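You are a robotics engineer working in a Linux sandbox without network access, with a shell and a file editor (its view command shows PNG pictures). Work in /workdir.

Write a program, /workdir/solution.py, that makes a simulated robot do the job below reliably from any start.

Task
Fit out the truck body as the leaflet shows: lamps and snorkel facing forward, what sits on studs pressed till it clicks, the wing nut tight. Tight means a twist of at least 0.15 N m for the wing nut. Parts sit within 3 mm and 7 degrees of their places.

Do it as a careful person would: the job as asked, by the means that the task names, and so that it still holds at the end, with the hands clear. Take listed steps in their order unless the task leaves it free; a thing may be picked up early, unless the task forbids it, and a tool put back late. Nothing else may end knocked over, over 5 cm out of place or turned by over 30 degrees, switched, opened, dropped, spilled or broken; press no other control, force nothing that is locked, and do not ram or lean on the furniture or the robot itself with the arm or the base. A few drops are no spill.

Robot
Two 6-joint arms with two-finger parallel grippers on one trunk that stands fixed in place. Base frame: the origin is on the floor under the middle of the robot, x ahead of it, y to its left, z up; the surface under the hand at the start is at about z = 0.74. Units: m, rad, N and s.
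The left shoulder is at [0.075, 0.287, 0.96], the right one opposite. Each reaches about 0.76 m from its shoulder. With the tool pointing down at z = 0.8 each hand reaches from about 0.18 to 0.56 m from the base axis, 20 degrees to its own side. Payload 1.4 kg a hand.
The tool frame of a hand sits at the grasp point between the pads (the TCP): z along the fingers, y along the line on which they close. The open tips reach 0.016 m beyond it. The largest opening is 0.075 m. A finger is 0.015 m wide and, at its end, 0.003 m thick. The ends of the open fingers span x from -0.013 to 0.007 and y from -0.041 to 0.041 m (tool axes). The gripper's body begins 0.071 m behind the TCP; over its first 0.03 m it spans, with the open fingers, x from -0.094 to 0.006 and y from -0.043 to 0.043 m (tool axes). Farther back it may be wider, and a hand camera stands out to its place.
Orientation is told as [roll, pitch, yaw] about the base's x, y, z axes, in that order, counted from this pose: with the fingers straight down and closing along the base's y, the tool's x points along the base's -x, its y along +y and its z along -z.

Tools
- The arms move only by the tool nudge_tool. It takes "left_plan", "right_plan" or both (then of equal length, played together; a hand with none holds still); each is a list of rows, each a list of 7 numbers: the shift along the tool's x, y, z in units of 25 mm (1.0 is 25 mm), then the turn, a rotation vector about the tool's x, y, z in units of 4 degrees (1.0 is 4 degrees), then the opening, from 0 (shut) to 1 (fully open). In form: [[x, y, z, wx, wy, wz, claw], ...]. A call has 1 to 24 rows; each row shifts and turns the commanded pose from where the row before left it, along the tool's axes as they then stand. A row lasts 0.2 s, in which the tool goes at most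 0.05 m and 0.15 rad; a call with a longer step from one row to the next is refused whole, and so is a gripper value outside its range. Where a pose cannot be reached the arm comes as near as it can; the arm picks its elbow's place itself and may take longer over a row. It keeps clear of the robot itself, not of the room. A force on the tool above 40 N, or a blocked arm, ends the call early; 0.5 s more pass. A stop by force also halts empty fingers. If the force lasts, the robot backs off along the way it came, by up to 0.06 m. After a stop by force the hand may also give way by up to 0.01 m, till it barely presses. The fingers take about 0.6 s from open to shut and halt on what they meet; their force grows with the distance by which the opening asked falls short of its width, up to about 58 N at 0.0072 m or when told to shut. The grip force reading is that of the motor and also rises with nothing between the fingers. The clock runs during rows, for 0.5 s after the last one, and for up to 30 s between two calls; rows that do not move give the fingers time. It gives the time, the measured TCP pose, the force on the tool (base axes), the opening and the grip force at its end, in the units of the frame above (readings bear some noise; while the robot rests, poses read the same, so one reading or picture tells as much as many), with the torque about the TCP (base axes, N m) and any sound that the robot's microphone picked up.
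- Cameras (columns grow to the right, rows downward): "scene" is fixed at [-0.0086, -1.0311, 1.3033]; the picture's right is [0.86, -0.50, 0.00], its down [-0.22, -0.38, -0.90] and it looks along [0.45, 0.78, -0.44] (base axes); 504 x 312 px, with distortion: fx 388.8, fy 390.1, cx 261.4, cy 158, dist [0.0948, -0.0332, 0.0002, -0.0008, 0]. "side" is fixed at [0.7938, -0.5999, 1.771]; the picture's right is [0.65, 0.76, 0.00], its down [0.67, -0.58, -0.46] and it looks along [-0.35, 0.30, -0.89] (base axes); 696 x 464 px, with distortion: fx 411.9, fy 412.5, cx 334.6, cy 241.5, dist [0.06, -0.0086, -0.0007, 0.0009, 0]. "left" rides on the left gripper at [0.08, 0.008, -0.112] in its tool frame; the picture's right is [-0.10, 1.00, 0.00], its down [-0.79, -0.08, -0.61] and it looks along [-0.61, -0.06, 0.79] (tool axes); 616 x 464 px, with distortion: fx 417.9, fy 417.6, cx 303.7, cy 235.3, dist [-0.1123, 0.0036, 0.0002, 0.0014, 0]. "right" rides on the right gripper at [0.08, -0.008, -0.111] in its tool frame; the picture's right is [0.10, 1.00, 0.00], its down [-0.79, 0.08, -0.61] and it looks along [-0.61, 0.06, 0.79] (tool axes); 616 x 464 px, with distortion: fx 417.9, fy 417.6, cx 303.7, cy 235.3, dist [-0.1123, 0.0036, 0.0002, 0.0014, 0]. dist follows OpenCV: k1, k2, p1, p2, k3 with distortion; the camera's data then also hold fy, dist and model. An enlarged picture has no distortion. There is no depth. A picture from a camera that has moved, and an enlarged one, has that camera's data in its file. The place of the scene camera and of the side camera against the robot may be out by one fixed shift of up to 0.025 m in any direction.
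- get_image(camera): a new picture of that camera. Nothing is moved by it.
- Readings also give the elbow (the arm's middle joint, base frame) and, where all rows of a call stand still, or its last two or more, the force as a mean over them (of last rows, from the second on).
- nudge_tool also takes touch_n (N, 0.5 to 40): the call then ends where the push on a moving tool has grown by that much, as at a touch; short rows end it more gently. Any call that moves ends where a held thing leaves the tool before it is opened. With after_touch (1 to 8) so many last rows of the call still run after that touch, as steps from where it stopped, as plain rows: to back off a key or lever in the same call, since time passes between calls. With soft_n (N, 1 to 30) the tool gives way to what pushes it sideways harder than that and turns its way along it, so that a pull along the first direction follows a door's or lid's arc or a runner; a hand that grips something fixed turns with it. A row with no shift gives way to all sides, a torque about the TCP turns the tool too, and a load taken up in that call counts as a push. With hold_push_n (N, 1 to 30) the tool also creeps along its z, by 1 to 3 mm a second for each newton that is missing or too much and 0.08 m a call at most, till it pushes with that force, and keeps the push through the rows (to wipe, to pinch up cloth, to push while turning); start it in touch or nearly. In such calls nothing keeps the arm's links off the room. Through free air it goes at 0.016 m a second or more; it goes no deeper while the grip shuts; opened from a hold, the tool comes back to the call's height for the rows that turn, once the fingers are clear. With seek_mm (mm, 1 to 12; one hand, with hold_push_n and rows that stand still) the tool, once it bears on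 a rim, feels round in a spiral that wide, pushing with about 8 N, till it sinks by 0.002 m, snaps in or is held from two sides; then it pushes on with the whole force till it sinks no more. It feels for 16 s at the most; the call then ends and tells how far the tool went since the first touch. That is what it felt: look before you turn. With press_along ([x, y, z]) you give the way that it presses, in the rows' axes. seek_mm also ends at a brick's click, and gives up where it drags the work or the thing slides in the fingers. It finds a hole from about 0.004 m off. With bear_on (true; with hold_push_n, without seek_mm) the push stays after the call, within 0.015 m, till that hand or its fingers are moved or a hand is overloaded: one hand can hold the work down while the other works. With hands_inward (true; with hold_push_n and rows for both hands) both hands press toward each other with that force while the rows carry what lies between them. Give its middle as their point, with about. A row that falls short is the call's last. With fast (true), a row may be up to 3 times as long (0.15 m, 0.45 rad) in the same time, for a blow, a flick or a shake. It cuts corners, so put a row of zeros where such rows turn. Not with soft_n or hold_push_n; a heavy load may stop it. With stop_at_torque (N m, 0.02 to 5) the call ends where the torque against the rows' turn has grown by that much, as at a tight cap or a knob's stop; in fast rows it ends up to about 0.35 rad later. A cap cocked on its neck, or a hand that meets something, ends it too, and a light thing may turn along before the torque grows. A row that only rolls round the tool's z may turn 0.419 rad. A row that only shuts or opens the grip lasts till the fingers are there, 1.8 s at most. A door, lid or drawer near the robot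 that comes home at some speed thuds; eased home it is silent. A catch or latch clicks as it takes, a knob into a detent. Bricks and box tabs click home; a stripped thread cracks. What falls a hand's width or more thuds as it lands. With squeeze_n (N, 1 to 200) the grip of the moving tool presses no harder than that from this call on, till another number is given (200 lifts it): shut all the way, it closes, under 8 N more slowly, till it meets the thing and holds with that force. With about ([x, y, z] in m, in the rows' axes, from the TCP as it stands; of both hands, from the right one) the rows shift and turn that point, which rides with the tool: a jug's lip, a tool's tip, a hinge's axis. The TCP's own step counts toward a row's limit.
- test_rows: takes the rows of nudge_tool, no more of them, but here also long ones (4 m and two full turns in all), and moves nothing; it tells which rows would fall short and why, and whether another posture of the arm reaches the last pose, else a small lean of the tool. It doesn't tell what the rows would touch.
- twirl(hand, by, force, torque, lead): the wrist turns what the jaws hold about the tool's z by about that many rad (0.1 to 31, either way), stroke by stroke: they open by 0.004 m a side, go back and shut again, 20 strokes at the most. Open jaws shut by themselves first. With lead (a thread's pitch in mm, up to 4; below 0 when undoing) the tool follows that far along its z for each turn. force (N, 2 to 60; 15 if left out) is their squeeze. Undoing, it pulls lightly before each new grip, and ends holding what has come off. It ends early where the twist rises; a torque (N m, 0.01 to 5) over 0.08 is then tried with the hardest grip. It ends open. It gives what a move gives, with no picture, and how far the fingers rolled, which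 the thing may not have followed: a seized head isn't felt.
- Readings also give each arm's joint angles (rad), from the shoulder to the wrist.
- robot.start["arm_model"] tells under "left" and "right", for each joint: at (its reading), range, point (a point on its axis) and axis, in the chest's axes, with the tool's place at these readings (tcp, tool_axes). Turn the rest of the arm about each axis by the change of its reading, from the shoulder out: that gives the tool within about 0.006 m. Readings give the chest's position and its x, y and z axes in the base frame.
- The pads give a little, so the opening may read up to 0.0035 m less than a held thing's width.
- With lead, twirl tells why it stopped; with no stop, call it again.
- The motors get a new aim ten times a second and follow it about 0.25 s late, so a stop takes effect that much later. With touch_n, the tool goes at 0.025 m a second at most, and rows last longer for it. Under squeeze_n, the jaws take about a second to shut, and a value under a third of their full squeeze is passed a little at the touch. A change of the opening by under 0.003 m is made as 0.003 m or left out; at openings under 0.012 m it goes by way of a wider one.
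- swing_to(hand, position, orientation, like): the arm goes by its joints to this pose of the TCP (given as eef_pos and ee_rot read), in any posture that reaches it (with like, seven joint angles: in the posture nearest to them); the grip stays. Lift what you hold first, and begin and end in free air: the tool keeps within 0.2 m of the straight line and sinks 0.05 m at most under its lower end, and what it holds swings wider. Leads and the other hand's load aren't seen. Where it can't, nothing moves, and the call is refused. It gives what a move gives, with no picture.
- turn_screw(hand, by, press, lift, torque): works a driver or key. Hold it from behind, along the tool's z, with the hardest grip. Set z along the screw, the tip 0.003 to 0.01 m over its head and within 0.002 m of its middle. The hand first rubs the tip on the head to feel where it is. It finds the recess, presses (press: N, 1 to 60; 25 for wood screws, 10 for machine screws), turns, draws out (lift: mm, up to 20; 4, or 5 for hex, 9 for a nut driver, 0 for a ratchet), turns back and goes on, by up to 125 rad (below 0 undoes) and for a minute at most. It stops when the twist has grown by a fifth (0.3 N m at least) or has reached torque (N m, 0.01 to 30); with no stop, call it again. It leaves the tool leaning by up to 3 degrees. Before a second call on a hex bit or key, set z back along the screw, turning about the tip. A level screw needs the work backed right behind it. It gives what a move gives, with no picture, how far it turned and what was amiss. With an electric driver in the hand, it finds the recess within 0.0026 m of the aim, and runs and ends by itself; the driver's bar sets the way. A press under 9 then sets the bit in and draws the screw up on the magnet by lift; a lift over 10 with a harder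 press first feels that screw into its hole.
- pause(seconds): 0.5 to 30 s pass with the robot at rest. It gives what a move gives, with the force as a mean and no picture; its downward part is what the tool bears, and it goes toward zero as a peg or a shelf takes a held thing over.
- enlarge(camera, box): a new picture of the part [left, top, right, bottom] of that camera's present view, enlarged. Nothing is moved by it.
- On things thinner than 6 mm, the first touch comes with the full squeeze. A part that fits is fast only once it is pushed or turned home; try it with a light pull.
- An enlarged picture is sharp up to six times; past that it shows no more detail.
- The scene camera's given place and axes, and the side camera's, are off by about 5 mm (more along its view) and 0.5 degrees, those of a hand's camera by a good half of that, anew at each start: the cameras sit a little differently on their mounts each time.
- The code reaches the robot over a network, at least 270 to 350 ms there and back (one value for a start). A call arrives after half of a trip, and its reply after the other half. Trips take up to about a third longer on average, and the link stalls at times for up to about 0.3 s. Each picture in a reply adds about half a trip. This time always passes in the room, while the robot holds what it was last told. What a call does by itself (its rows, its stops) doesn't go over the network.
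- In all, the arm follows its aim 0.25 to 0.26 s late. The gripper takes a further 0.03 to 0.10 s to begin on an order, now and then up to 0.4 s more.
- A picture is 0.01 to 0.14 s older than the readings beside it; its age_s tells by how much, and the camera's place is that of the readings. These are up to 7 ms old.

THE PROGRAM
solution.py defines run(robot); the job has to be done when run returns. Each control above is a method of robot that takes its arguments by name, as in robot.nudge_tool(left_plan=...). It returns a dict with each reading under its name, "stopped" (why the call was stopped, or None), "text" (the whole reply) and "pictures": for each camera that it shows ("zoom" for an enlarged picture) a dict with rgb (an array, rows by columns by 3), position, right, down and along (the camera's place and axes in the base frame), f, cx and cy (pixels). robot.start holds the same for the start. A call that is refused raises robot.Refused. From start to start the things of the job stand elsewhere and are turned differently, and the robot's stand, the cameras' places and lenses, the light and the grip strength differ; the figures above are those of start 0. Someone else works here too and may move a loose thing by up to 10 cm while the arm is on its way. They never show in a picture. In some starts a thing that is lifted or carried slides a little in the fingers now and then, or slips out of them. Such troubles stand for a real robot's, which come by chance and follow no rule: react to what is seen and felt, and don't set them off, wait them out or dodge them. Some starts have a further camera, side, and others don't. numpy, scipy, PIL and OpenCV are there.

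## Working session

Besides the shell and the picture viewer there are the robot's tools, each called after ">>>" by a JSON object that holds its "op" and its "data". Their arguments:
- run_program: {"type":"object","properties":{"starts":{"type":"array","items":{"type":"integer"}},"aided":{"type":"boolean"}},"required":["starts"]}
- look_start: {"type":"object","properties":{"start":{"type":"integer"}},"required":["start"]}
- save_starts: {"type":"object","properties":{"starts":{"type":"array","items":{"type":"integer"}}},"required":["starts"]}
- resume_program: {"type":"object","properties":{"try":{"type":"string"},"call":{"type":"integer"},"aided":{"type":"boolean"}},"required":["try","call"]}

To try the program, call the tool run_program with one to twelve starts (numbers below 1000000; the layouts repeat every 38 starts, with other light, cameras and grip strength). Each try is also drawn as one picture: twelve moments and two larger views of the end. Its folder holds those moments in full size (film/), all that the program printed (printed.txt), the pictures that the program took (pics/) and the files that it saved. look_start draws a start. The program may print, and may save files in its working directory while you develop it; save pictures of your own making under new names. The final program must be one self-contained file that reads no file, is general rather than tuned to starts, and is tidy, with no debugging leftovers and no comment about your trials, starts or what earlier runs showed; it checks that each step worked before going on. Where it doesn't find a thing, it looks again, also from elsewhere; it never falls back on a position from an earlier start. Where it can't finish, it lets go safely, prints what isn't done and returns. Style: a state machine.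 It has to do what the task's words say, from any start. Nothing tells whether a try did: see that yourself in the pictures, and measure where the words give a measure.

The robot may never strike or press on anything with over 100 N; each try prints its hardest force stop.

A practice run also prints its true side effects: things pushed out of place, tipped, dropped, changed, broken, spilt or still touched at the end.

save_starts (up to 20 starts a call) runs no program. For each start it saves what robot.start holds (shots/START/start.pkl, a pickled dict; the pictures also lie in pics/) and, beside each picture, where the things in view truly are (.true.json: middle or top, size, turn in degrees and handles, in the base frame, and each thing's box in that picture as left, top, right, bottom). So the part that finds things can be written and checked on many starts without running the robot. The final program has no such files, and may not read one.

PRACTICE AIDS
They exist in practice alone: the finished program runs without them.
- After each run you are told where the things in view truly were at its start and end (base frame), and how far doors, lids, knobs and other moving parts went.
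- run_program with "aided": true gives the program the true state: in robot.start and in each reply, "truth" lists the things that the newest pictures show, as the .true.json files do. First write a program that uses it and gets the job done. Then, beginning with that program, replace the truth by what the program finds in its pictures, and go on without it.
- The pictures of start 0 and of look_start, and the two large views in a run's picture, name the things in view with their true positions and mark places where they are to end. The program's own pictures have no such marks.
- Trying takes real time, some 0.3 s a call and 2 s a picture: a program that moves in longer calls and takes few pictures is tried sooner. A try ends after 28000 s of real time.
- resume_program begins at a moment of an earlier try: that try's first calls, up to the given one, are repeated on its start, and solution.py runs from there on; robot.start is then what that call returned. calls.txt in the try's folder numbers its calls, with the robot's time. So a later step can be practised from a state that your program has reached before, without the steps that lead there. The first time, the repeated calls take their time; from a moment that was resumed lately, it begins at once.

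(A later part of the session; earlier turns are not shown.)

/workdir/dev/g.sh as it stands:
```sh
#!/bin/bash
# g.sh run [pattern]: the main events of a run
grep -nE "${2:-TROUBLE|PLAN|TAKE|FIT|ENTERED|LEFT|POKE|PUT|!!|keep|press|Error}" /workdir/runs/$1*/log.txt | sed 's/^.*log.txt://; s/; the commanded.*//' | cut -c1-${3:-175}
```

```bash
cd /workdir; dev/g.sh 061_start148 'DROP|TROUBLE|LEFT|SLID|TAKE|PUT|POKE|shut|FIT' 170 | sed -n '20,80p'
```

```text
429: 458.5   shut 12.60 of 13.60 53.90 [1.63 0.05 0.88 0.00 0.21 -0.04]
433: 460.7 PUT extinguisher [0.46 -0.34 0.74] lean 36.93
450: 483.8 TAKE nut left (0, 0, 13) [0 1 0] lean 15.33 q [-0.19 0.85 1.48 0.52 1.53 -0.16]
467: 507.3   shut 30.70 of 31.60 53.90 [-0.13 -0.21 0.58 0.06 -0.07 0.03]
471: 509.5 PUT nut [0.45 0.58 0.75] lean 14.67
491: 538.3 TAKE lamp right (2.5, 0, 18.6) [0 1 0] lean 0.16 q [0.54 0.64 1.91 0.54 1.57 1.51]
507: 557.3   shut 18.50 of 20.00 53.90 [-0.70 -0.29 0.05 0.00 0.00 0.15]
511: 559.5 PUT lamp [0.47 -0.39 0.75] lean 1.29
529: 584.3 TAKE lamp right (2.5, 0, 18.6) [0 0.97 0.26] lean 37.56 q [0.89 1.29 0.89 0.77 2.20 -1.81]
543: 609.6   shut 18.40 of 20.00 53.80 [-0.70 0.39 -0.73 0.18 -0.10 -0.13]
547: 611.8 PUT lamp [0.49 -0.25 0.74] lean 54.93
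563: 652.8 TAKE truck right (-125, 92.4, 80) [0 1 0] lean 29.96 q [0.33 1.16 0.65 1.08 1.08 -1.13]
581: 681.4   shut 4.90 of 5.00 54.20 [-2.46 -0.09 -1.33 -0.07 0.12 0.16]
668: 746.2 TAKE rack right (0, -76.8, 29.3) [0 0.91 0.42] lean 38.27 q [0.01 1.20 0.84 0.59 2.06 1.49]
686: 782.7   shut 4.90 of 5.60 54.20 [0.35 0.15 -0.36 -0.03 -0.11 0.12]
691: 784.9 PUT rack [0.57 -0.11 0.74] lean 38.47
707: 811.6 TAKE rack right (-25, 76.8, 29.3) [0 1 0] lean 15.01 q [0.50 1.14 0.87 0.81 1.59 0.12]
728: 839.6   shut 4.80 of 5.60 54.40 [-1.14 0.45 -0.42 0.29 -0.49 0.21]
733: 841.9 FIT rack right lean 15.41 q [0.99 0.70 1.07 1.07 1.43 -0.50]
794: 899.5 LEFT rack True False [-0.78 -0.23 2.78 0.06 -0.08 -0.14] TRUE [12.7, 0.3, -0.2] c [0.402, 0.106, 0.907] yaw 86.0 tilt 0 z [0.891, 0.923]
795: 899.5 POKE rack left lean 0.08
813: 942.7 LEFT rack True True [0.81 -0.17 0.27 0.05 0.23 0.04] TRUE [12.3, -0.5, 1.0] c [0.401, 0.106, 0.906] yaw 86.0 tilt 0 z [0.89, 0.922]
816: 942.7 TAKE lamp right (0, 0, 18.6) [1 0 0] lean 30.01 q [-0.14 1.17 1.05 1.13 1.11 1.05]
836: 974.0   shut 13.40 of 14.00 53.80 [0.52 0.64 -0.08 -0.58 1.08 -0.91]
840: 976.3 FIT lamp right lean 31.58 q [1.27 1.00 0.72 1.24 2.10 -1.84]
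870:1027.1 LEFT lamp True True [0.81 0.58 1.92 0.70 -3.08 -0.87] TRUE [13.1, 0.0, -0.9] c [0.348, 0.169, 0.916] yaw 85.0 tilt 0 z [0.901, 0.93]
873:1027.1 TAKE lamp right (2.5, 0, 18.6) [0 0.97 -0.26] lean 37.44 q [-0.11 0.90 1.43 0.91 2.21 1.82]
894:1063.3   shut 18.40 of 20.00 53.80 [0.29 0.15 0.42 0.07 -0.13 -0.25]
898:1065.6 PUT lamp [0.56 -0.02 0.75] lean 37.43
912:1095.8 TAKE lamp left (2.5, 0, 18.6) [0 1 0] lean 44.90 q [-0.39 1.23 0.87 0.60 2.26 0.96]
932:1135.5   shut 18.50 of 20.00 54.30 [-1.06 0.04 0.82 -0.17 -0.19 -1.74]
936:1137.7 FIT lamp left lean 45.88 q [0.09 0.38 1.92 0.96 2.37 -1.38]
968:1175.7 LEFT lamp True True [0.17 -0.19 0.38 0.76 -1.12 0.44] TRUE [12.7, 0.4, -0.4] c [0.386, 0.166, 0.916] yaw 87.0 tilt 0 z [0.901, 0.93]
971:1175.7 TAKE lamp right (2.5, 0, 18.6) [0 1 0] lean 0.03 q [-0.01 0.77 1.66 0.67 1.57 1.10]
994:1203.5   shut 18.50 of 20.00 54.20 [-0.89 0.28 -0.07 -0.22 0.26 -0.02]
998:1205.8 PUT lamp [0.50 -0.21 0.75] lean 1.79
1015:1222.8 TAKE lamp right (2.5, 0, 18.6) [0 0.97 -0.26] lean 7.58 q [0.19 0.88 1.42 0.80 1.70 1.68]
1035:1245.4   shut 18.40 of 20.00 53.90 [0.10 -0.49 0.75 0.32 0.24 -0.72]
1039:1247.8 PUT lamp [0.43 -0.17 0.75] lean 8.20
1053:1270.0 TAKE lamp left (2.5, 0, 18.6) [0 0.97 -0.26] lean 45.08 q [-1.07 1.30 0.71 0.71 0.89 -1.00]
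1073:1311.8   shut 18.40 of 20.00 54.50 [0.66 -0.20 0.78 -0.06 0.12 0.08]
1077:1314.0 FIT lamp left lean 47.87 q [0.08 0.36 1.95 0.68 2.40 -1.37]
1089:1336.7 DROP lamp [86.98 -16.89 235]
1091:1342.1 TROUBLE fit dropped
1114:1347.7 TAKE lamp left (2.5, 0, 18.6) [0 1 0] lean 7.46 q [0.41 0.98 1.29 0.93 1.66 -0.78]
1133:1379.4   shut 18.50 of 20.00 53.30 [-0.14 -0.56 -0.25 -0.82 -0.80 0.69]
1137:1381.6 PUT lamp [0.58 0.25 0.75] lean 6.89
1151:1403.4 TAKE lamp left (2.5, 0, 18.6) [0 1 0] lean 37.54 q [0.07 1.07 1.13 0.76 2.21 1.32]
1172:1436.2   shut 18.50 of 20.00 53.40 [-0.04 -0.33 0.60 0.28 -1.44 0.97]
1176:1438.5 FIT lamp left lean 52.47 q [0.09 0.56 1.73 1.01 2.48 -1.30]
1215:1475.4 LEFT lamp True True [0.87 -0.20 1.90 0.57 -1.14 -0.52] TRUE [13.2, 0.6, -2.0] c [0.424, 0.165, 0.916] yaw 86.0 tilt 0 z [0.901, 0.93]
1218:1475.4 TAKE lamp right (2.5, 0, 18.6) [0 0.97 -0.26] lean 37.75 q [0.05 1.16 1.22 1.26 1.18 0.56]
1236:1503.3   shut 18.40 of 20.00 54.20 [0.06 0.15 0.15 -0.49 0.49 0.17]
1240:1505.5 PUT lamp [0.40 -0.17 0.74] lean 54.62
1255:1535.5 TAKE lamp left (2.5, 0, 18.6) [0 1 0] lean 37.41 q [-1.06 1.22 0.81 0.69 1.05 -0.90]
1275:1574.6   shut 18.50 of 20.00 54.10 [0.33 -0.09 -0.40 -0.07 -0.20 -0.56]
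1279:1576.8 FIT lamp left lean 39.02 q [-0.15 0.52 1.40 1.13 2.26 1.48]
1320:1615.1 LEFT lamp True True [1.57 0.39 0.89 1.02 -0.18 0.24] TRUE [14.1, -1.0, -0.3] c [0.462, 0.162, 0.916] yaw 86.0 tilt 0 z [0.901, 0.93]
1323:1615.1 TAKE board left (0, 0, 5) [0 1 0] lean 0.15 q [0.56 0.91 1.40 0.80 1.56 -1.79]
1346:1646.4   shut 26.90 of 28.00 54.00 [0.06 -0.34 0.00 -0.14 0.61 -0.29]
1351:1648.6 FIT board left lean 1.13 q [-0.72 0.42 1.55 1.15 1.57 0.92]
```

```bash
cd /workdir; dev/g.sh 061_start148 'DROP|TROUBLE|LEFT|SLID|TAKE|PUT|POKE|shut|FIT|!!' 170 | sed -n '81,140p'; ls runs/061_start108/ | grep -v -E '^(v|c0|j0)' | head; grep -n "def trace" -A14 dev/devlog.py
```

```text
1279:1576.8 FIT lamp left lean 39.02 q [-0.15 0.52 1.40 1.13 2.26 1.48]
1314:1607.0   !! nudge_tool None ['heard: snap']
1320:1615.1 LEFT lamp True True [1.57 0.39 0.89 1.02 -0.18 0.24] TRUE [14.1, -1.0, -0.3] c [0.462, 0.162, 0.916] yaw 86.0 tilt 0 z [0.901, 0.93]
1323:1615.1 TAKE board left (0, 0, 5) [0 1 0] lean 0.15 q [0.56 0.91 1.40 0.80 1.56 -1.79]
1346:1646.4   shut 26.90 of 28.00 54.00 [0.06 -0.34 0.00 -0.14 0.61 -0.29]
1351:1648.6 FIT board left lean 1.13 q [-0.72 0.42 1.55 1.15 1.57 0.92]
1361:1669.4 DROP board [-27.32 47.79 207]
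1362:1675.0 TROUBLE fit dropped
1389:1680.8 TAKE board right [-42.55 -1.72 3.29] [0.44 -0.89 -0.10] lean 33.84 q [0.61 0.41 1.79 0.59 1.04 1.77]
1411:1722.8   shut 27.00 of 33.00 53.70 [0.26 -1.49 -0.41 0.60 -0.57 0.05]
1413:1725.0 PUT board [0.46 -0.61 0.74] lean 40.24
1414:1731.9   !! nudge_tool None ['heard: pop, thud']
1431:1757.4 TAKE case left (0, 0, 21) [1 0 0] lean 15.00 q [0.22 0.95 1.27 0.88 1.31 -1.47]
1453:1787.1   shut 56.20 of 57.00 54.10 [0.25 -0.20 -0.58 0.28 -0.09 1.26]
1457:1789.5 PUT case [0.49 0.51 0.74] lean 15.06
1476:1811.7 TAKE cooler left (0, 0, 28) [0 1 0] lean 15.04 q [0.41 0.59 1.90 0.41 1.72 0.62]
1501:1833.7   shut 50.00 of 50.50 53.80 [-0.58 0.08 -0.25 -0.09 -0.19 -0.14]
1505:1836.0 PUT cooler [0.55 0.31 0.74] lean 15.20
1520:1869.0 TAKE truck left (-105, 92.4, 80) [0 1 0] lean 7.45 q [-0.98 0.73 1.47 1.01 1.51 0.65]
1532:1898.2   shut 4.90 of 5.00 54.50 [-3.68 5.06 0.04 -0.25 -2.18 -1.42]
1560:1921.0 TAKE board left (0, 0, 5) [0 1 0] lean 0.22 q [0.69 0.91 1.41 0.79 1.56 -0.52]
1579:1951.0   shut 26.90 of 28.00 54.10 [0.22 0.03 0.02 0.10 0.11 -0.04]
1584:1953.2 FIT board left lean 0.19 q [-0.24 0.09 1.97 1.05 1.58 -1.74]
1638:1992.5 LEFT board True False [1.47 2.92 -7.37 0.84 0.03 -1.34] TRUE [11.4, -1.3, -1.7] c [0.343, 0.177, 0.894] yaw 84.0 tilt 0 z [0.89, 0.898]
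1639:1992.5 POKE board left lean 0.85
1656:2014.0 LEFT board None False [1.76 2.34 -8.16 0.88 0.11 -1.32] TRUE [11.0, -0.4, -0.9] c [0.343, 0.177, 0.894] yaw 84.0 tilt 0 z [0.89, 0.898]
1657:2014.0 POKE board left lean 0.87
1674:2044.4 LEFT board None False [2.43 2.07 -8.71 0.81 -0.00 -1.27] TRUE [11.4, 1.0, -0.8] c [0.343, 0.177, 0.894] yaw 84.0 tilt 0 z [0.89, 0.898]
1675:2044.4 TROUBLE check the board cannot be pressed
1679:2044.4 TAKE water can right (0, 0, 31) [0 1 0] lean 7.58 q [-0.17 0.56 1.98 0.53 1.70 -1.78]
1698:2072.6   shut 33.00 of 33.50 54.20 [-0.15 -0.17 0.30 -0.08 0.80 0.19]
1702:2074.8 PUT water can [0.55 -0.13 0.74] lean 8.77
1718:2104.7 TAKE winch right (0, 0, 18) [0 1 0] lean 47.82 q [-0.28 0.43 2.66 -0.79 1.25 -0.30]
1741:2135.7   shut 45.00 of 46.00 54.00 [0.17 0.02 0.18 0.02 0.13 0.08]
1746:2137.9 PUT winch [0.54 -0.34 0.74] lean 27.44
1761:2166.4 TAKE extinguisher right (0, 0, 28) [0 1 0] lean 7.50 q [-0.26 0.77 1.63 0.72 1.45 1.42]
1778:2194.0   shut 12.00 of 13.60 54.60 [0.12 -0.25 -0.17 0.20 -0.54 0.84]
1783:2196.2 PUT extinguisher [0.57 -0.38 0.74] lean 7.36
1797:2235.9 TAKE truck right (-145, 92.4, 80) [0 1 0] lean 22.49 q [0.98 0.50 1.81 0.42 1.37 -0.48]
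1817:2258.5   shut 4.90 of 5.00 54.20 [0.31 -0.08 -0.92 -0.05 0.14 0.15]
1928:2338.7 TROUBLE choose no hold on the board was found
2119:2492.5 TAKE board right (0, 0, 5) [0 1 0] lean 0.11 q [-0.54 1.20 0.83 1.07 1.58 -1.10]
2139:2521.4   shut 26.90 of 28.00 53.80 [-0.07 -0.51 0.48 -0.14 0.24 -0.08]
2144:2523.6 FIT board right lean 0.44 q [0.18 0.03 2.05 1.01 1.57 1.80]
2298:2619.2 LEFT board True False [-0.50 1.37 -1.10 0.69 0.25 0.26] TRUE [8.8, 1.4, -1.0] c [0.339, -0.21, 0.902] yaw 87.0 tilt 0 z [0.898, 0.906]
2299:2619.2 POKE board right lean 0.68
2320:2641.4 LEFT board True False [-0.96 2.16 -2.72 0.04 0.38 0.30] TRUE [9.6, 1.7, 0.7] c [0.339, -0.21, 0.902] yaw 87.0 tilt 0 z [0.898, 0.906]
2321:2641.4 POKE board right lean 0.28
2342:2672.3 LEFT board True False [-2.04 2.53 -2.60 -0.14 -0.17 0.45] TRUE [9.9, 3.0, 0.6] c [0.339, -0.21, 0.902] yaw 87.0 tilt 0 z [0.898, 0.906]
2343:2672.3 POKE board right lean 0.33
2368:2697.5 LEFT board True False [-1.11 2.05 -2.55 0.00 0.10 0.29] TRUE [9.4, 1.9, 0.5] c [0.339, -0.21, 0.902] yaw 87.0 tilt 0 z [0.898, 0.906]
2369:2697.5 POKE board right lean 0.04
2388:2722.0 TROUBLE check the board did not click
2531:2834.6 TAKE truck right (-105, -92.4, 80) [0 1 0] lean 7.37 q [-0.18 0.67 1.58 0.87 1.44 1.45]
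2543:2849.1   shut 4.90 of 5.00 53.90 [-0.22 -0.19 -0.47 0.09 -0.04 0.23]
2571:2871.9 TROUBLE choose no hold on the board was found
2712:2980.3 TROUBLE choose no hold on the board was found
2830:3107.6 TAKE board right (0, 0, 5) [0 1 0] lean 43.04 q [0.01 0.32 1.89 1.19 0.87 1.63]
2848:3160.6 TROUBLE fetch the board is not where it was
3008:3265.7 TROUBLE clear no hold on the board was found
c100_identify.z
c101_identify.z
c102_identify.z
c103_identify.z
c104_identify.z
c105_identify.z
c106_identify.z
c107_identify.z
c108_identify.z
c109_identify.z
18:def trace(driver, control, arguments):
19-    r = driver.reply; _LOG['t'] = r['time_s']
20-    _LOG['trace'].append({'control': control, 't': r['time_s'], 'hand': arguments.get('hand') or ('left' if 'left_plan' in arguments else 'right'),
21-                          **{h: (a.q.copy(), a.aim.copy(), a.learnt.copy(), a.force.copy(), a.width) for h, a in driver.world.arms.items()}})
22-    known = ('time_s', 'left', 'right', 'chest', 'stops so far', 'head pan')
23-    extra = [l for l in r['text'].split('\n') if not l.startswith(known)]
24-    if extra or r['stopped']: log('  !!', control, r['stopped'], extra)
25-
26-
27-def snap(world, view, things=None, name=None):
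28-    if not _LOG.get('snap', True): return
29-    scene = world.scene(view.camera.pose @ view.offset)
30-    im = (255 * (view.rgb.clip(0, 255) / 255) ** .7).astype(np.uint8)
31-    for k, t in enumerate(world.things):
32-        if things is None or t in things:
```

```bash
cd /workdir; cat tmp/t20.py; cat src/d_arm.py; sed -n 1,110p src/a_geometry.py | grep -A3 -E "^def "
```

```text
exec(open('/workdir/dev/lib.py').read())
run=sys.argv[1];T=pickle.load(open(f'/workdir/runs/{run}/trace.pkl','rb'))
for a in sys.argv[2:]:
    t0,t1=map(float,a.split('-'));last={}
    for e in T:
        h=e['hand'];q,aim,l,F,w=e[h]
        if t0<=e['t']<=t1:
            print(round(e['t'],1),e['control'][:5],h[0],'q',q,'dq',((q-last.get(h,q))*1e3).round().clip(-99,99).astype(int),'aim-q',((aim-q)*1e3).round().astype(int),'learnt',(np.array(l)*1e3).round().astype(int).tolist(),'F',F)
        last[h]=q
    print()


# ---------------------------------------------------------------- the arms (all functions take stacks of postures or poses)

HANDS = ('left', 'right')
SHOULDERS = {'left': np.array([0.06, 0.3, 0.96]), 'right': np.array([0.06, -0.3, 0.96])}
OFFSET, UPPER_ARM, FOREARM, BEND, WRIST = 0.02, 0.264, 0.25224, 0.2402, 0.074
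TOOL = np.array([0.0442, 0, 0.166])
DOWN = np.diag([-1.0, 1, -1])
LOWEST = np.array([-1.9, -1.536, 0.5, -1.536, 0.035, -2.059])
HIGHEST = np.array([1.9, 2.059, 3.054, 1.536, 3.107, 2.059])
STIFFNESS = np.array([80.0, 80, 80, 10, 10, 10])
LONGEST_LEAD = 0.097  # an arm that trails its command by more counts as blocked
OPEN = 0.075


def turns(axis, angles):
    matrices = np.zeros(np.shape(angles) + (3, 3))
    a, b = (axis + 1) % 3, (axis + 2) % 3
    matrices[..., axis, axis] = 1
    matrices[..., a, a] = matrices[..., b, b] = np.cos(angles)
    matrices[..., b, a], matrices[..., a, b] = np.sin(angles), -np.sin(angles)
    return matrices


def poses(rotations, positions):
    matrices = np.zeros(np.broadcast_shapes(np.shape(rotations)[:-2], np.shape(positions)[:-1]) + (4, 4))
    matrices[..., :3, :3], matrices[..., :3, 3], matrices[..., 3, 3] = rotations, positions, 1
    return matrices


def chain(hand, q):
    """A point on each joint's axis, the axes, and the tool's pose."""
    base = turns(2, q[..., 0])
    links = [base @ turns(1, angle) for angle in (q[..., 1], q[..., 1] + q[..., 2] - BEND, q[..., 1:4].sum(-1))]
    points = [SHOULDERS[hand] + OFFSET * base[..., 0]]
    for link, length in zip(links, (UPPER_ARM, FOREARM, WRIST)):
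        points.append(points[-1] + length * link[..., 2])
    tool = links[2] @ turns(0, q[..., 4] - np.pi / 2) @ turns(2, q[..., 5])
    points = [points[0] - OFFSET * base[..., 0]] + points + points[-1:]
    axes = [base[..., 2], base[..., 1], base[..., 1], base[..., 1], links[2][..., 0], tool[..., 2]]
    return np.stack(points, -2), np.stack(axes, -2), poses(tool, points[-1] + tool @ TOOL)


def forward(hand, q):
    return chain(hand, np.asarray(q, float))[2]


def jacobian(hand, q):
    """The tool's step in its own axes for a turn of each joint."""
    points, axes, tool = chain(hand, q)
    return np.hstack([np.cross(axes, tool[:3, 3] - points) @ tool[:3, :3], axes @ tool[:3, :3]]).T


def backward(hand, tool):
    """The posture for a tool pose, and how far its joints are from their limits (below 0: out of reach)."""
    wrist = tool[..., :3, 3] - tool[..., :3, :3] @ TOOL - SHOULDERS[hand]
    swivel = np.arctan2(wrist[..., 1], wrist[..., 0])
    local = turns(2, -swivel) @ tool[..., :3, :3]
    sway = np.arccos(local[..., 1, 2].clip(-1, 1))
    pitch = (np.arctan2(local[..., 0, 2], local[..., 2, 2]) + 1) % (2 * np.pi) - 1
    roll = np.arctan2(local[..., 1, 0], local[..., 1, 1])
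    out = np.hypot(wrist[..., 0], wrist[..., 1]) - OFFSET - WRIST * np.sin(pitch)
    up = wrist[..., 2] - WRIST * np.cos(pitch)
    cosine = (out ** 2 + up ** 2 - UPPER_ARM ** 2 - FOREARM ** 2) / (2 * UPPER_ARM * FOREARM)
    elbow = np.arccos(cosine.clip(-1, 1))
    lean = np.arctan2(out, up) - np.arctan2(FOREARM * np.sin(elbow), UPPER_ARM + FOREARM * np.cos(elbow))
    q = np.stack([swivel, lean, elbow + BEND, pitch - lean - elbow - BEND, sway, roll], -1)
    return q, slack(q)


def highest(q):
    """The joints' upper limits in a posture: the straighter the elbow is, the less far does the wrist bend."""
    return HIGHEST + np.minimum(1.16 + 0.37 * q[..., 2:3] - HIGHEST[3], 0) * np.eye(6)[3]


def slack(q):
    return np.minimum(q - LOWEST, highest(q) - q).min(-1)


def from_shoulders(points):
    return cdist(points[:, :2], [SHOULDERS[hand][:2] for hand in HANDS])


def read_pose(reply, hand):
    return pose(Rotation.from_euler('xyz', reply[hand + '_ee_rot']).as_matrix() @ DOWN, reply[hand + '_eef_pos'])


def read_posture(reply, hand):
    """The joints' coarse readings (the left arm counts three the other way round), refined by the pose that is read."""
    q = np.delete(reply[hand + '_joint angles'], 2)
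    q = q if hand == 'right' else q * (-1, 1, 1, 1, -1, -1) + (0, 0, 0, 0, np.pi, 0)
    weights = np.repeat((7, 1), 3)
    slopes, miss = weights[:, None] * jacobian(hand, q), weights * step_of(inv(forward(hand, q)) @ read_pose(reply, hand))
    return q + np.linalg.solve(slopes.T @ slopes + np.eye(6), slopes.T @ miss)


# ---------------------------------------------------------------- keeping clear

def finger_rib(z):
    """How far back the finger on the tool's +y side reaches at a height, and how thick it is in front and there (mm)."""
    return [np.interp(z, (-60, 16), ends) for ends in ((-94, -6.2), (26, 2.9), (18, 2.4))]


def finger_balls():
    """Points on its edges and its outer face."""
    points = []
    for z in (16, 12, 8, 3, -2, -8, -15, -23, -31, -40, -50, -60, -74):
        back, thick, thin = finger_rib(z)
        points += [(5.8, 0, z, 0), (back, 0, z, 0), *np.linspace((5.8, thick, z, 0), (back, thin, z, 0), 2 + int((5.8 - back) / 19))]
    return MM * np.array(points)


FINGER_BALLS = finger_balls()
FINGER_FACE = MM * np.float32([(x, 0, z, 0) for z in range(15, -61, -3) for x in np.arange(7, finger_rib(z)[0] - 3, -3)])
PALM_BALLS = MM * np.array([(x, y, -82, 13) for x in (-83, -64, -44, -24, -5) for y in (-36, -12, 12, 36)] +
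                           [(-44, 0, z, 32) for z in (-110, -135, -165)] + [(-85, y, -108, 22) for y in (-14, 14)] +
                           [(87, 0, -121, 24), (58, 0, -131, 14), (34, 0, -128, 14), (10, 0, -120, 16)])


def hand_balls(opening):
    fingers = FINGER_BALLS + (0, opening / 2, 0, 0)
    return np.vstack([fingers, fingers * (1, -1, 1, 1), PALM_BALLS])


def sweeps(tools, openings, sway=0.025):
    """Balls for the space that hands need to get to some poses, with their fingers open so wide and swaying about their tips."""
    balls = np.array([hand_balls(0), hand_balls(1)])
    tips, rim = balls[0, :, 2] > 0.01, (balls[0, :, 3] > 0.02) | (balls[0, :, 3] > 0) & (np.abs(balls[0, :, 1]) > 0.03)
    balls[..., 3] += sway * np.hypot(balls[..., 0], balls[..., 2] - 0.016)
    trail = [balls[:, which] - (0, 0, back * MM, 0) for which, backs in ((tips, (6, 12, 20, 30, 40)), (rim, (14, 28, 40))) for back in backs]
    shut, wide = np.float32(np.hstack([balls] + trail))
    return placed(tools, shut + np.float32(np.minimum(openings, OPEN))[:, None, None] * (wide - shut))


def link_balls(hand, q):
    """Balls along the arm from the middle of the upper arm to the wrist."""
    points, axes, _ = chain(hand, q)
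    spots = [points[..., k, :] + share * (points[..., k + 1, :] - points[..., k, :])
             for k, shares in ((1, (0.6, 0.8, 1)), (2, (0.2, 0.4, 0.6, 0.8, 1)), (3, (0.5, 1))) for share in shares]
    spots = np.stack(spots + [points[..., 4, :] - 0.035 * axes[..., 4, :]], -2)
    return np.concatenate([spots, np.full(spots.shape[:-1] + (1,), 0.042)], -1)


def placed(tools, balls):
    """Sets of balls that ride on poses."""
    turn = np.swapaxes(tools, -1, -2).astype(balls.dtype)
    offset = turn[..., 3:, :].copy()
    turn[..., 3, :3] = offset[..., 3] = 0
    return balls @ turn + offset


class Solid(Shape):
    """A shape with a table of distances from its surface, and with points that stand for that surface."""

    def __init__(self, pieces):
        super().__init__(pieces)
        self.step = step = float(np.clip(self.radius / 100, 0.7 * MM, 2 * MM if len(pieces) > 9 else 6 * MM))
        self.origin, self.half = self.corners.min(0) - 5 * step, self.corners.max(0) - self.middle
        size = np.ceil((self.corners.max(0) - self.origin) / step).astype(int) + 6
        near = np.full(size, np.inf, np.float32)
        for hull in self.hulls:
            low, high = (((end - self.origin) / step).astype(int) for end in (hull.corners.min(0), hull.corners.max(0)))
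            cell = tuple(slice(a - 3, b + 5) for a, b in zip(low, high))
            x, y, z = (self.origin[k] + step * index.astype(np.float32) for k, index in enumerate(np.ogrid[cell]))
            near[cell] = np.minimum(near[cell], functools.reduce(np.maximum, (a * x + b * y + d + c * z for a, b, c, d in hull.planes)))
        far = step * ndimage.distance_transform_edt(near > step / 2)
        self.field = np.where(far > 2 * step, far, np.minimum(near, far + step / 2)).astype(np.float32)
        cloud = np.vstack([self.corners, self.origin + step * np.argwhere(np.abs(near) < step / 2)[::7]])
        cloud = cloud[self.gaps(np.c_[cloud, np.zeros(len(cloud))].T, np.eye(4)) > -step]
        chosen, spread = [], norm(cloud - self.middle, axis=1)
        for _ in range(int(np.clip(self.radius / MM * 1.5, 50, 300))):
            chosen.append(cloud[spread.argmax()])
            spread = np.minimum(spread, norm(cloud - chosen[-1], axis=1))
        self.balls = np.c_[chosen, np.zeros(len(chosen))]

    def gaps(self, balls, place):
        """How far some balls, one in each column, are from the solid at a pose."""
        into = np.float32(place[:3, :3].T / self.step)
        index = into @ balls[:3] - np.float32(into @ place[:3, 3] + self.origin / self.step)[:, None]
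        inside = np.minimum(np.maximum(index, 0), np.float32(self.field.shape)[:, None] - 1)
        beyond, value = self.step * np.sqrt(((index - inside) ** 2).sum(0)), self.field[tuple((inside + 0.5).astype(np.intp))]
        close = np.flatnonzero(np.abs(np.maximum(value, beyond) - balls[3]) < 3 * self.step)
        value[close] = ndimage.map_coordinates(self.field, inside[:, close], order=1)
        return np.where(beyond > 0, np.hypot(value, beyond), value) - balls[3]


def clearance(balls, obstacles, floor=TABLE_Z, enough=0.04):
    """For each set of balls, its least distance from the table and from a list of (solid, pose)."""
    x, y, z, radii = flat = np.ascontiguousarray(balls.reshape(-1, 4).T, np.float32)
    bottoms, places = z - radii, np.array([place for _, place in obstacles]).reshape(-1, 4, 4)
    boxes = np.array([(solid.middle, solid.half) for solid, _ in obstacles]).reshape(-1, 2, 3)
    middles = (places[:, :3, :3] * boxes[:, :1]).sum(2) + places[:, :3, 3]
    halves = (np.abs(places[:, :3, :3]) * boxes[:, 1:]).sum(2) + enough
    low, high = flat.min(1, initial=9), flat.max(1, initial=-9)
    least = np.minimum(bottoms - floor, enough)
    for k in np.flatnonzero(((middles + halves > low[:3] - high[3]) & (middles - halves < high[:3] + high[3])).all(1)):
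        middle, half = middles[k].tolist(), halves[k].tolist()
        near = np.flatnonzero((bottoms < middle[2] + half[2]) & (np.abs(y - middle[1]) - radii < half[1]))
        near = near[np.abs(x[near] - middle[0]) - radii[near] < half[0]]
        if len(near):
            least[near] = np.minimum(least[near], obstacles[k][0].gaps(flat[:, near], places[k]))
    return least.reshape(balls.shape[:-1]).min(-1).astype(float)
def rot_x(a):
    c, s = np.cos(a), np.sin(a)
    return np.array([[1, 0, 0], [0, c, -s], [0, s, c]])

--
def rot_y(a):
    c, s = np.cos(a), np.sin(a)
    return np.array([[c, 0, s], [0, 1, 0], [-s, 0, c]])

--
def rot_z(a):
    c, s = np.cos(a), np.sin(a)
    return np.array([[c, -s, 0], [s, c, 0], [0, 0, 1]])

--
def rot_of(vector):
    return cv2.Rodrigues(np.array(vector, float))[0]


def vector_of(rotation):
    return Rotation.from_matrix(rotation).as_rotvec()


def pose(rotation=np.eye(3), position=(0, 0, 0)):
    matrix = np.eye(4)
    matrix[:3, :3], matrix[:3, 3] = rotation, position
    return matrix
--
def shift(offset):
    return pose(position=offset)


def pose_of(step):
    """The pose of a six-vector: a shift and a rotation vector."""
    return pose(rot_of(step[3:]), step[:3])

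--
def step_of(matrix):
    return np.r_[matrix[:3, 3], vector_of(matrix[:3, :3])]


def carry(matrix, points):
    return np.asarray(points) @ matrix[:3, :3].T + matrix[:3, 3]


def unit(vector):
    return vector / (norm(vector, axis=-1, keepdims=True) + 1e-12)


def skew(v):
    return np.array([[0, -v[2], v[1]], [v[2], 0, -v[0]], [-v[1], v[0], 0]])


def adjoint(matrix):
    """Takes a small step in the axes of a pose to the same step in the axes of its parent."""
    rotation = matrix[:3, :3]
    return np.block([[rotation, skew(matrix[:3, 3]) @ rotation], [np.zeros((3, 3)), rotation]])
--
def gap(a, b):
    """Distance and angle between two poses."""
    step = step_of(inv(a) @ b)
    return norm(step[:3]), norm(step[3:])
--
def apart(a, b, distance, angle):
    return (np.array(gap(a, b)) > (distance, angle)).any()


--
def box(xs, ys, zs):
    return np.array(list(itertools.product(xs, ys, zs)), float)


def rounded(corners, radius):
    """A body with eight corners whose edges are rounded off."""
    outward = np.sign(corners - corners.mean(0))
    arcs = unit(box((0, 1), (0, 1), (0, 1))[1:])
--
def prism(outline, axis, ends):
```

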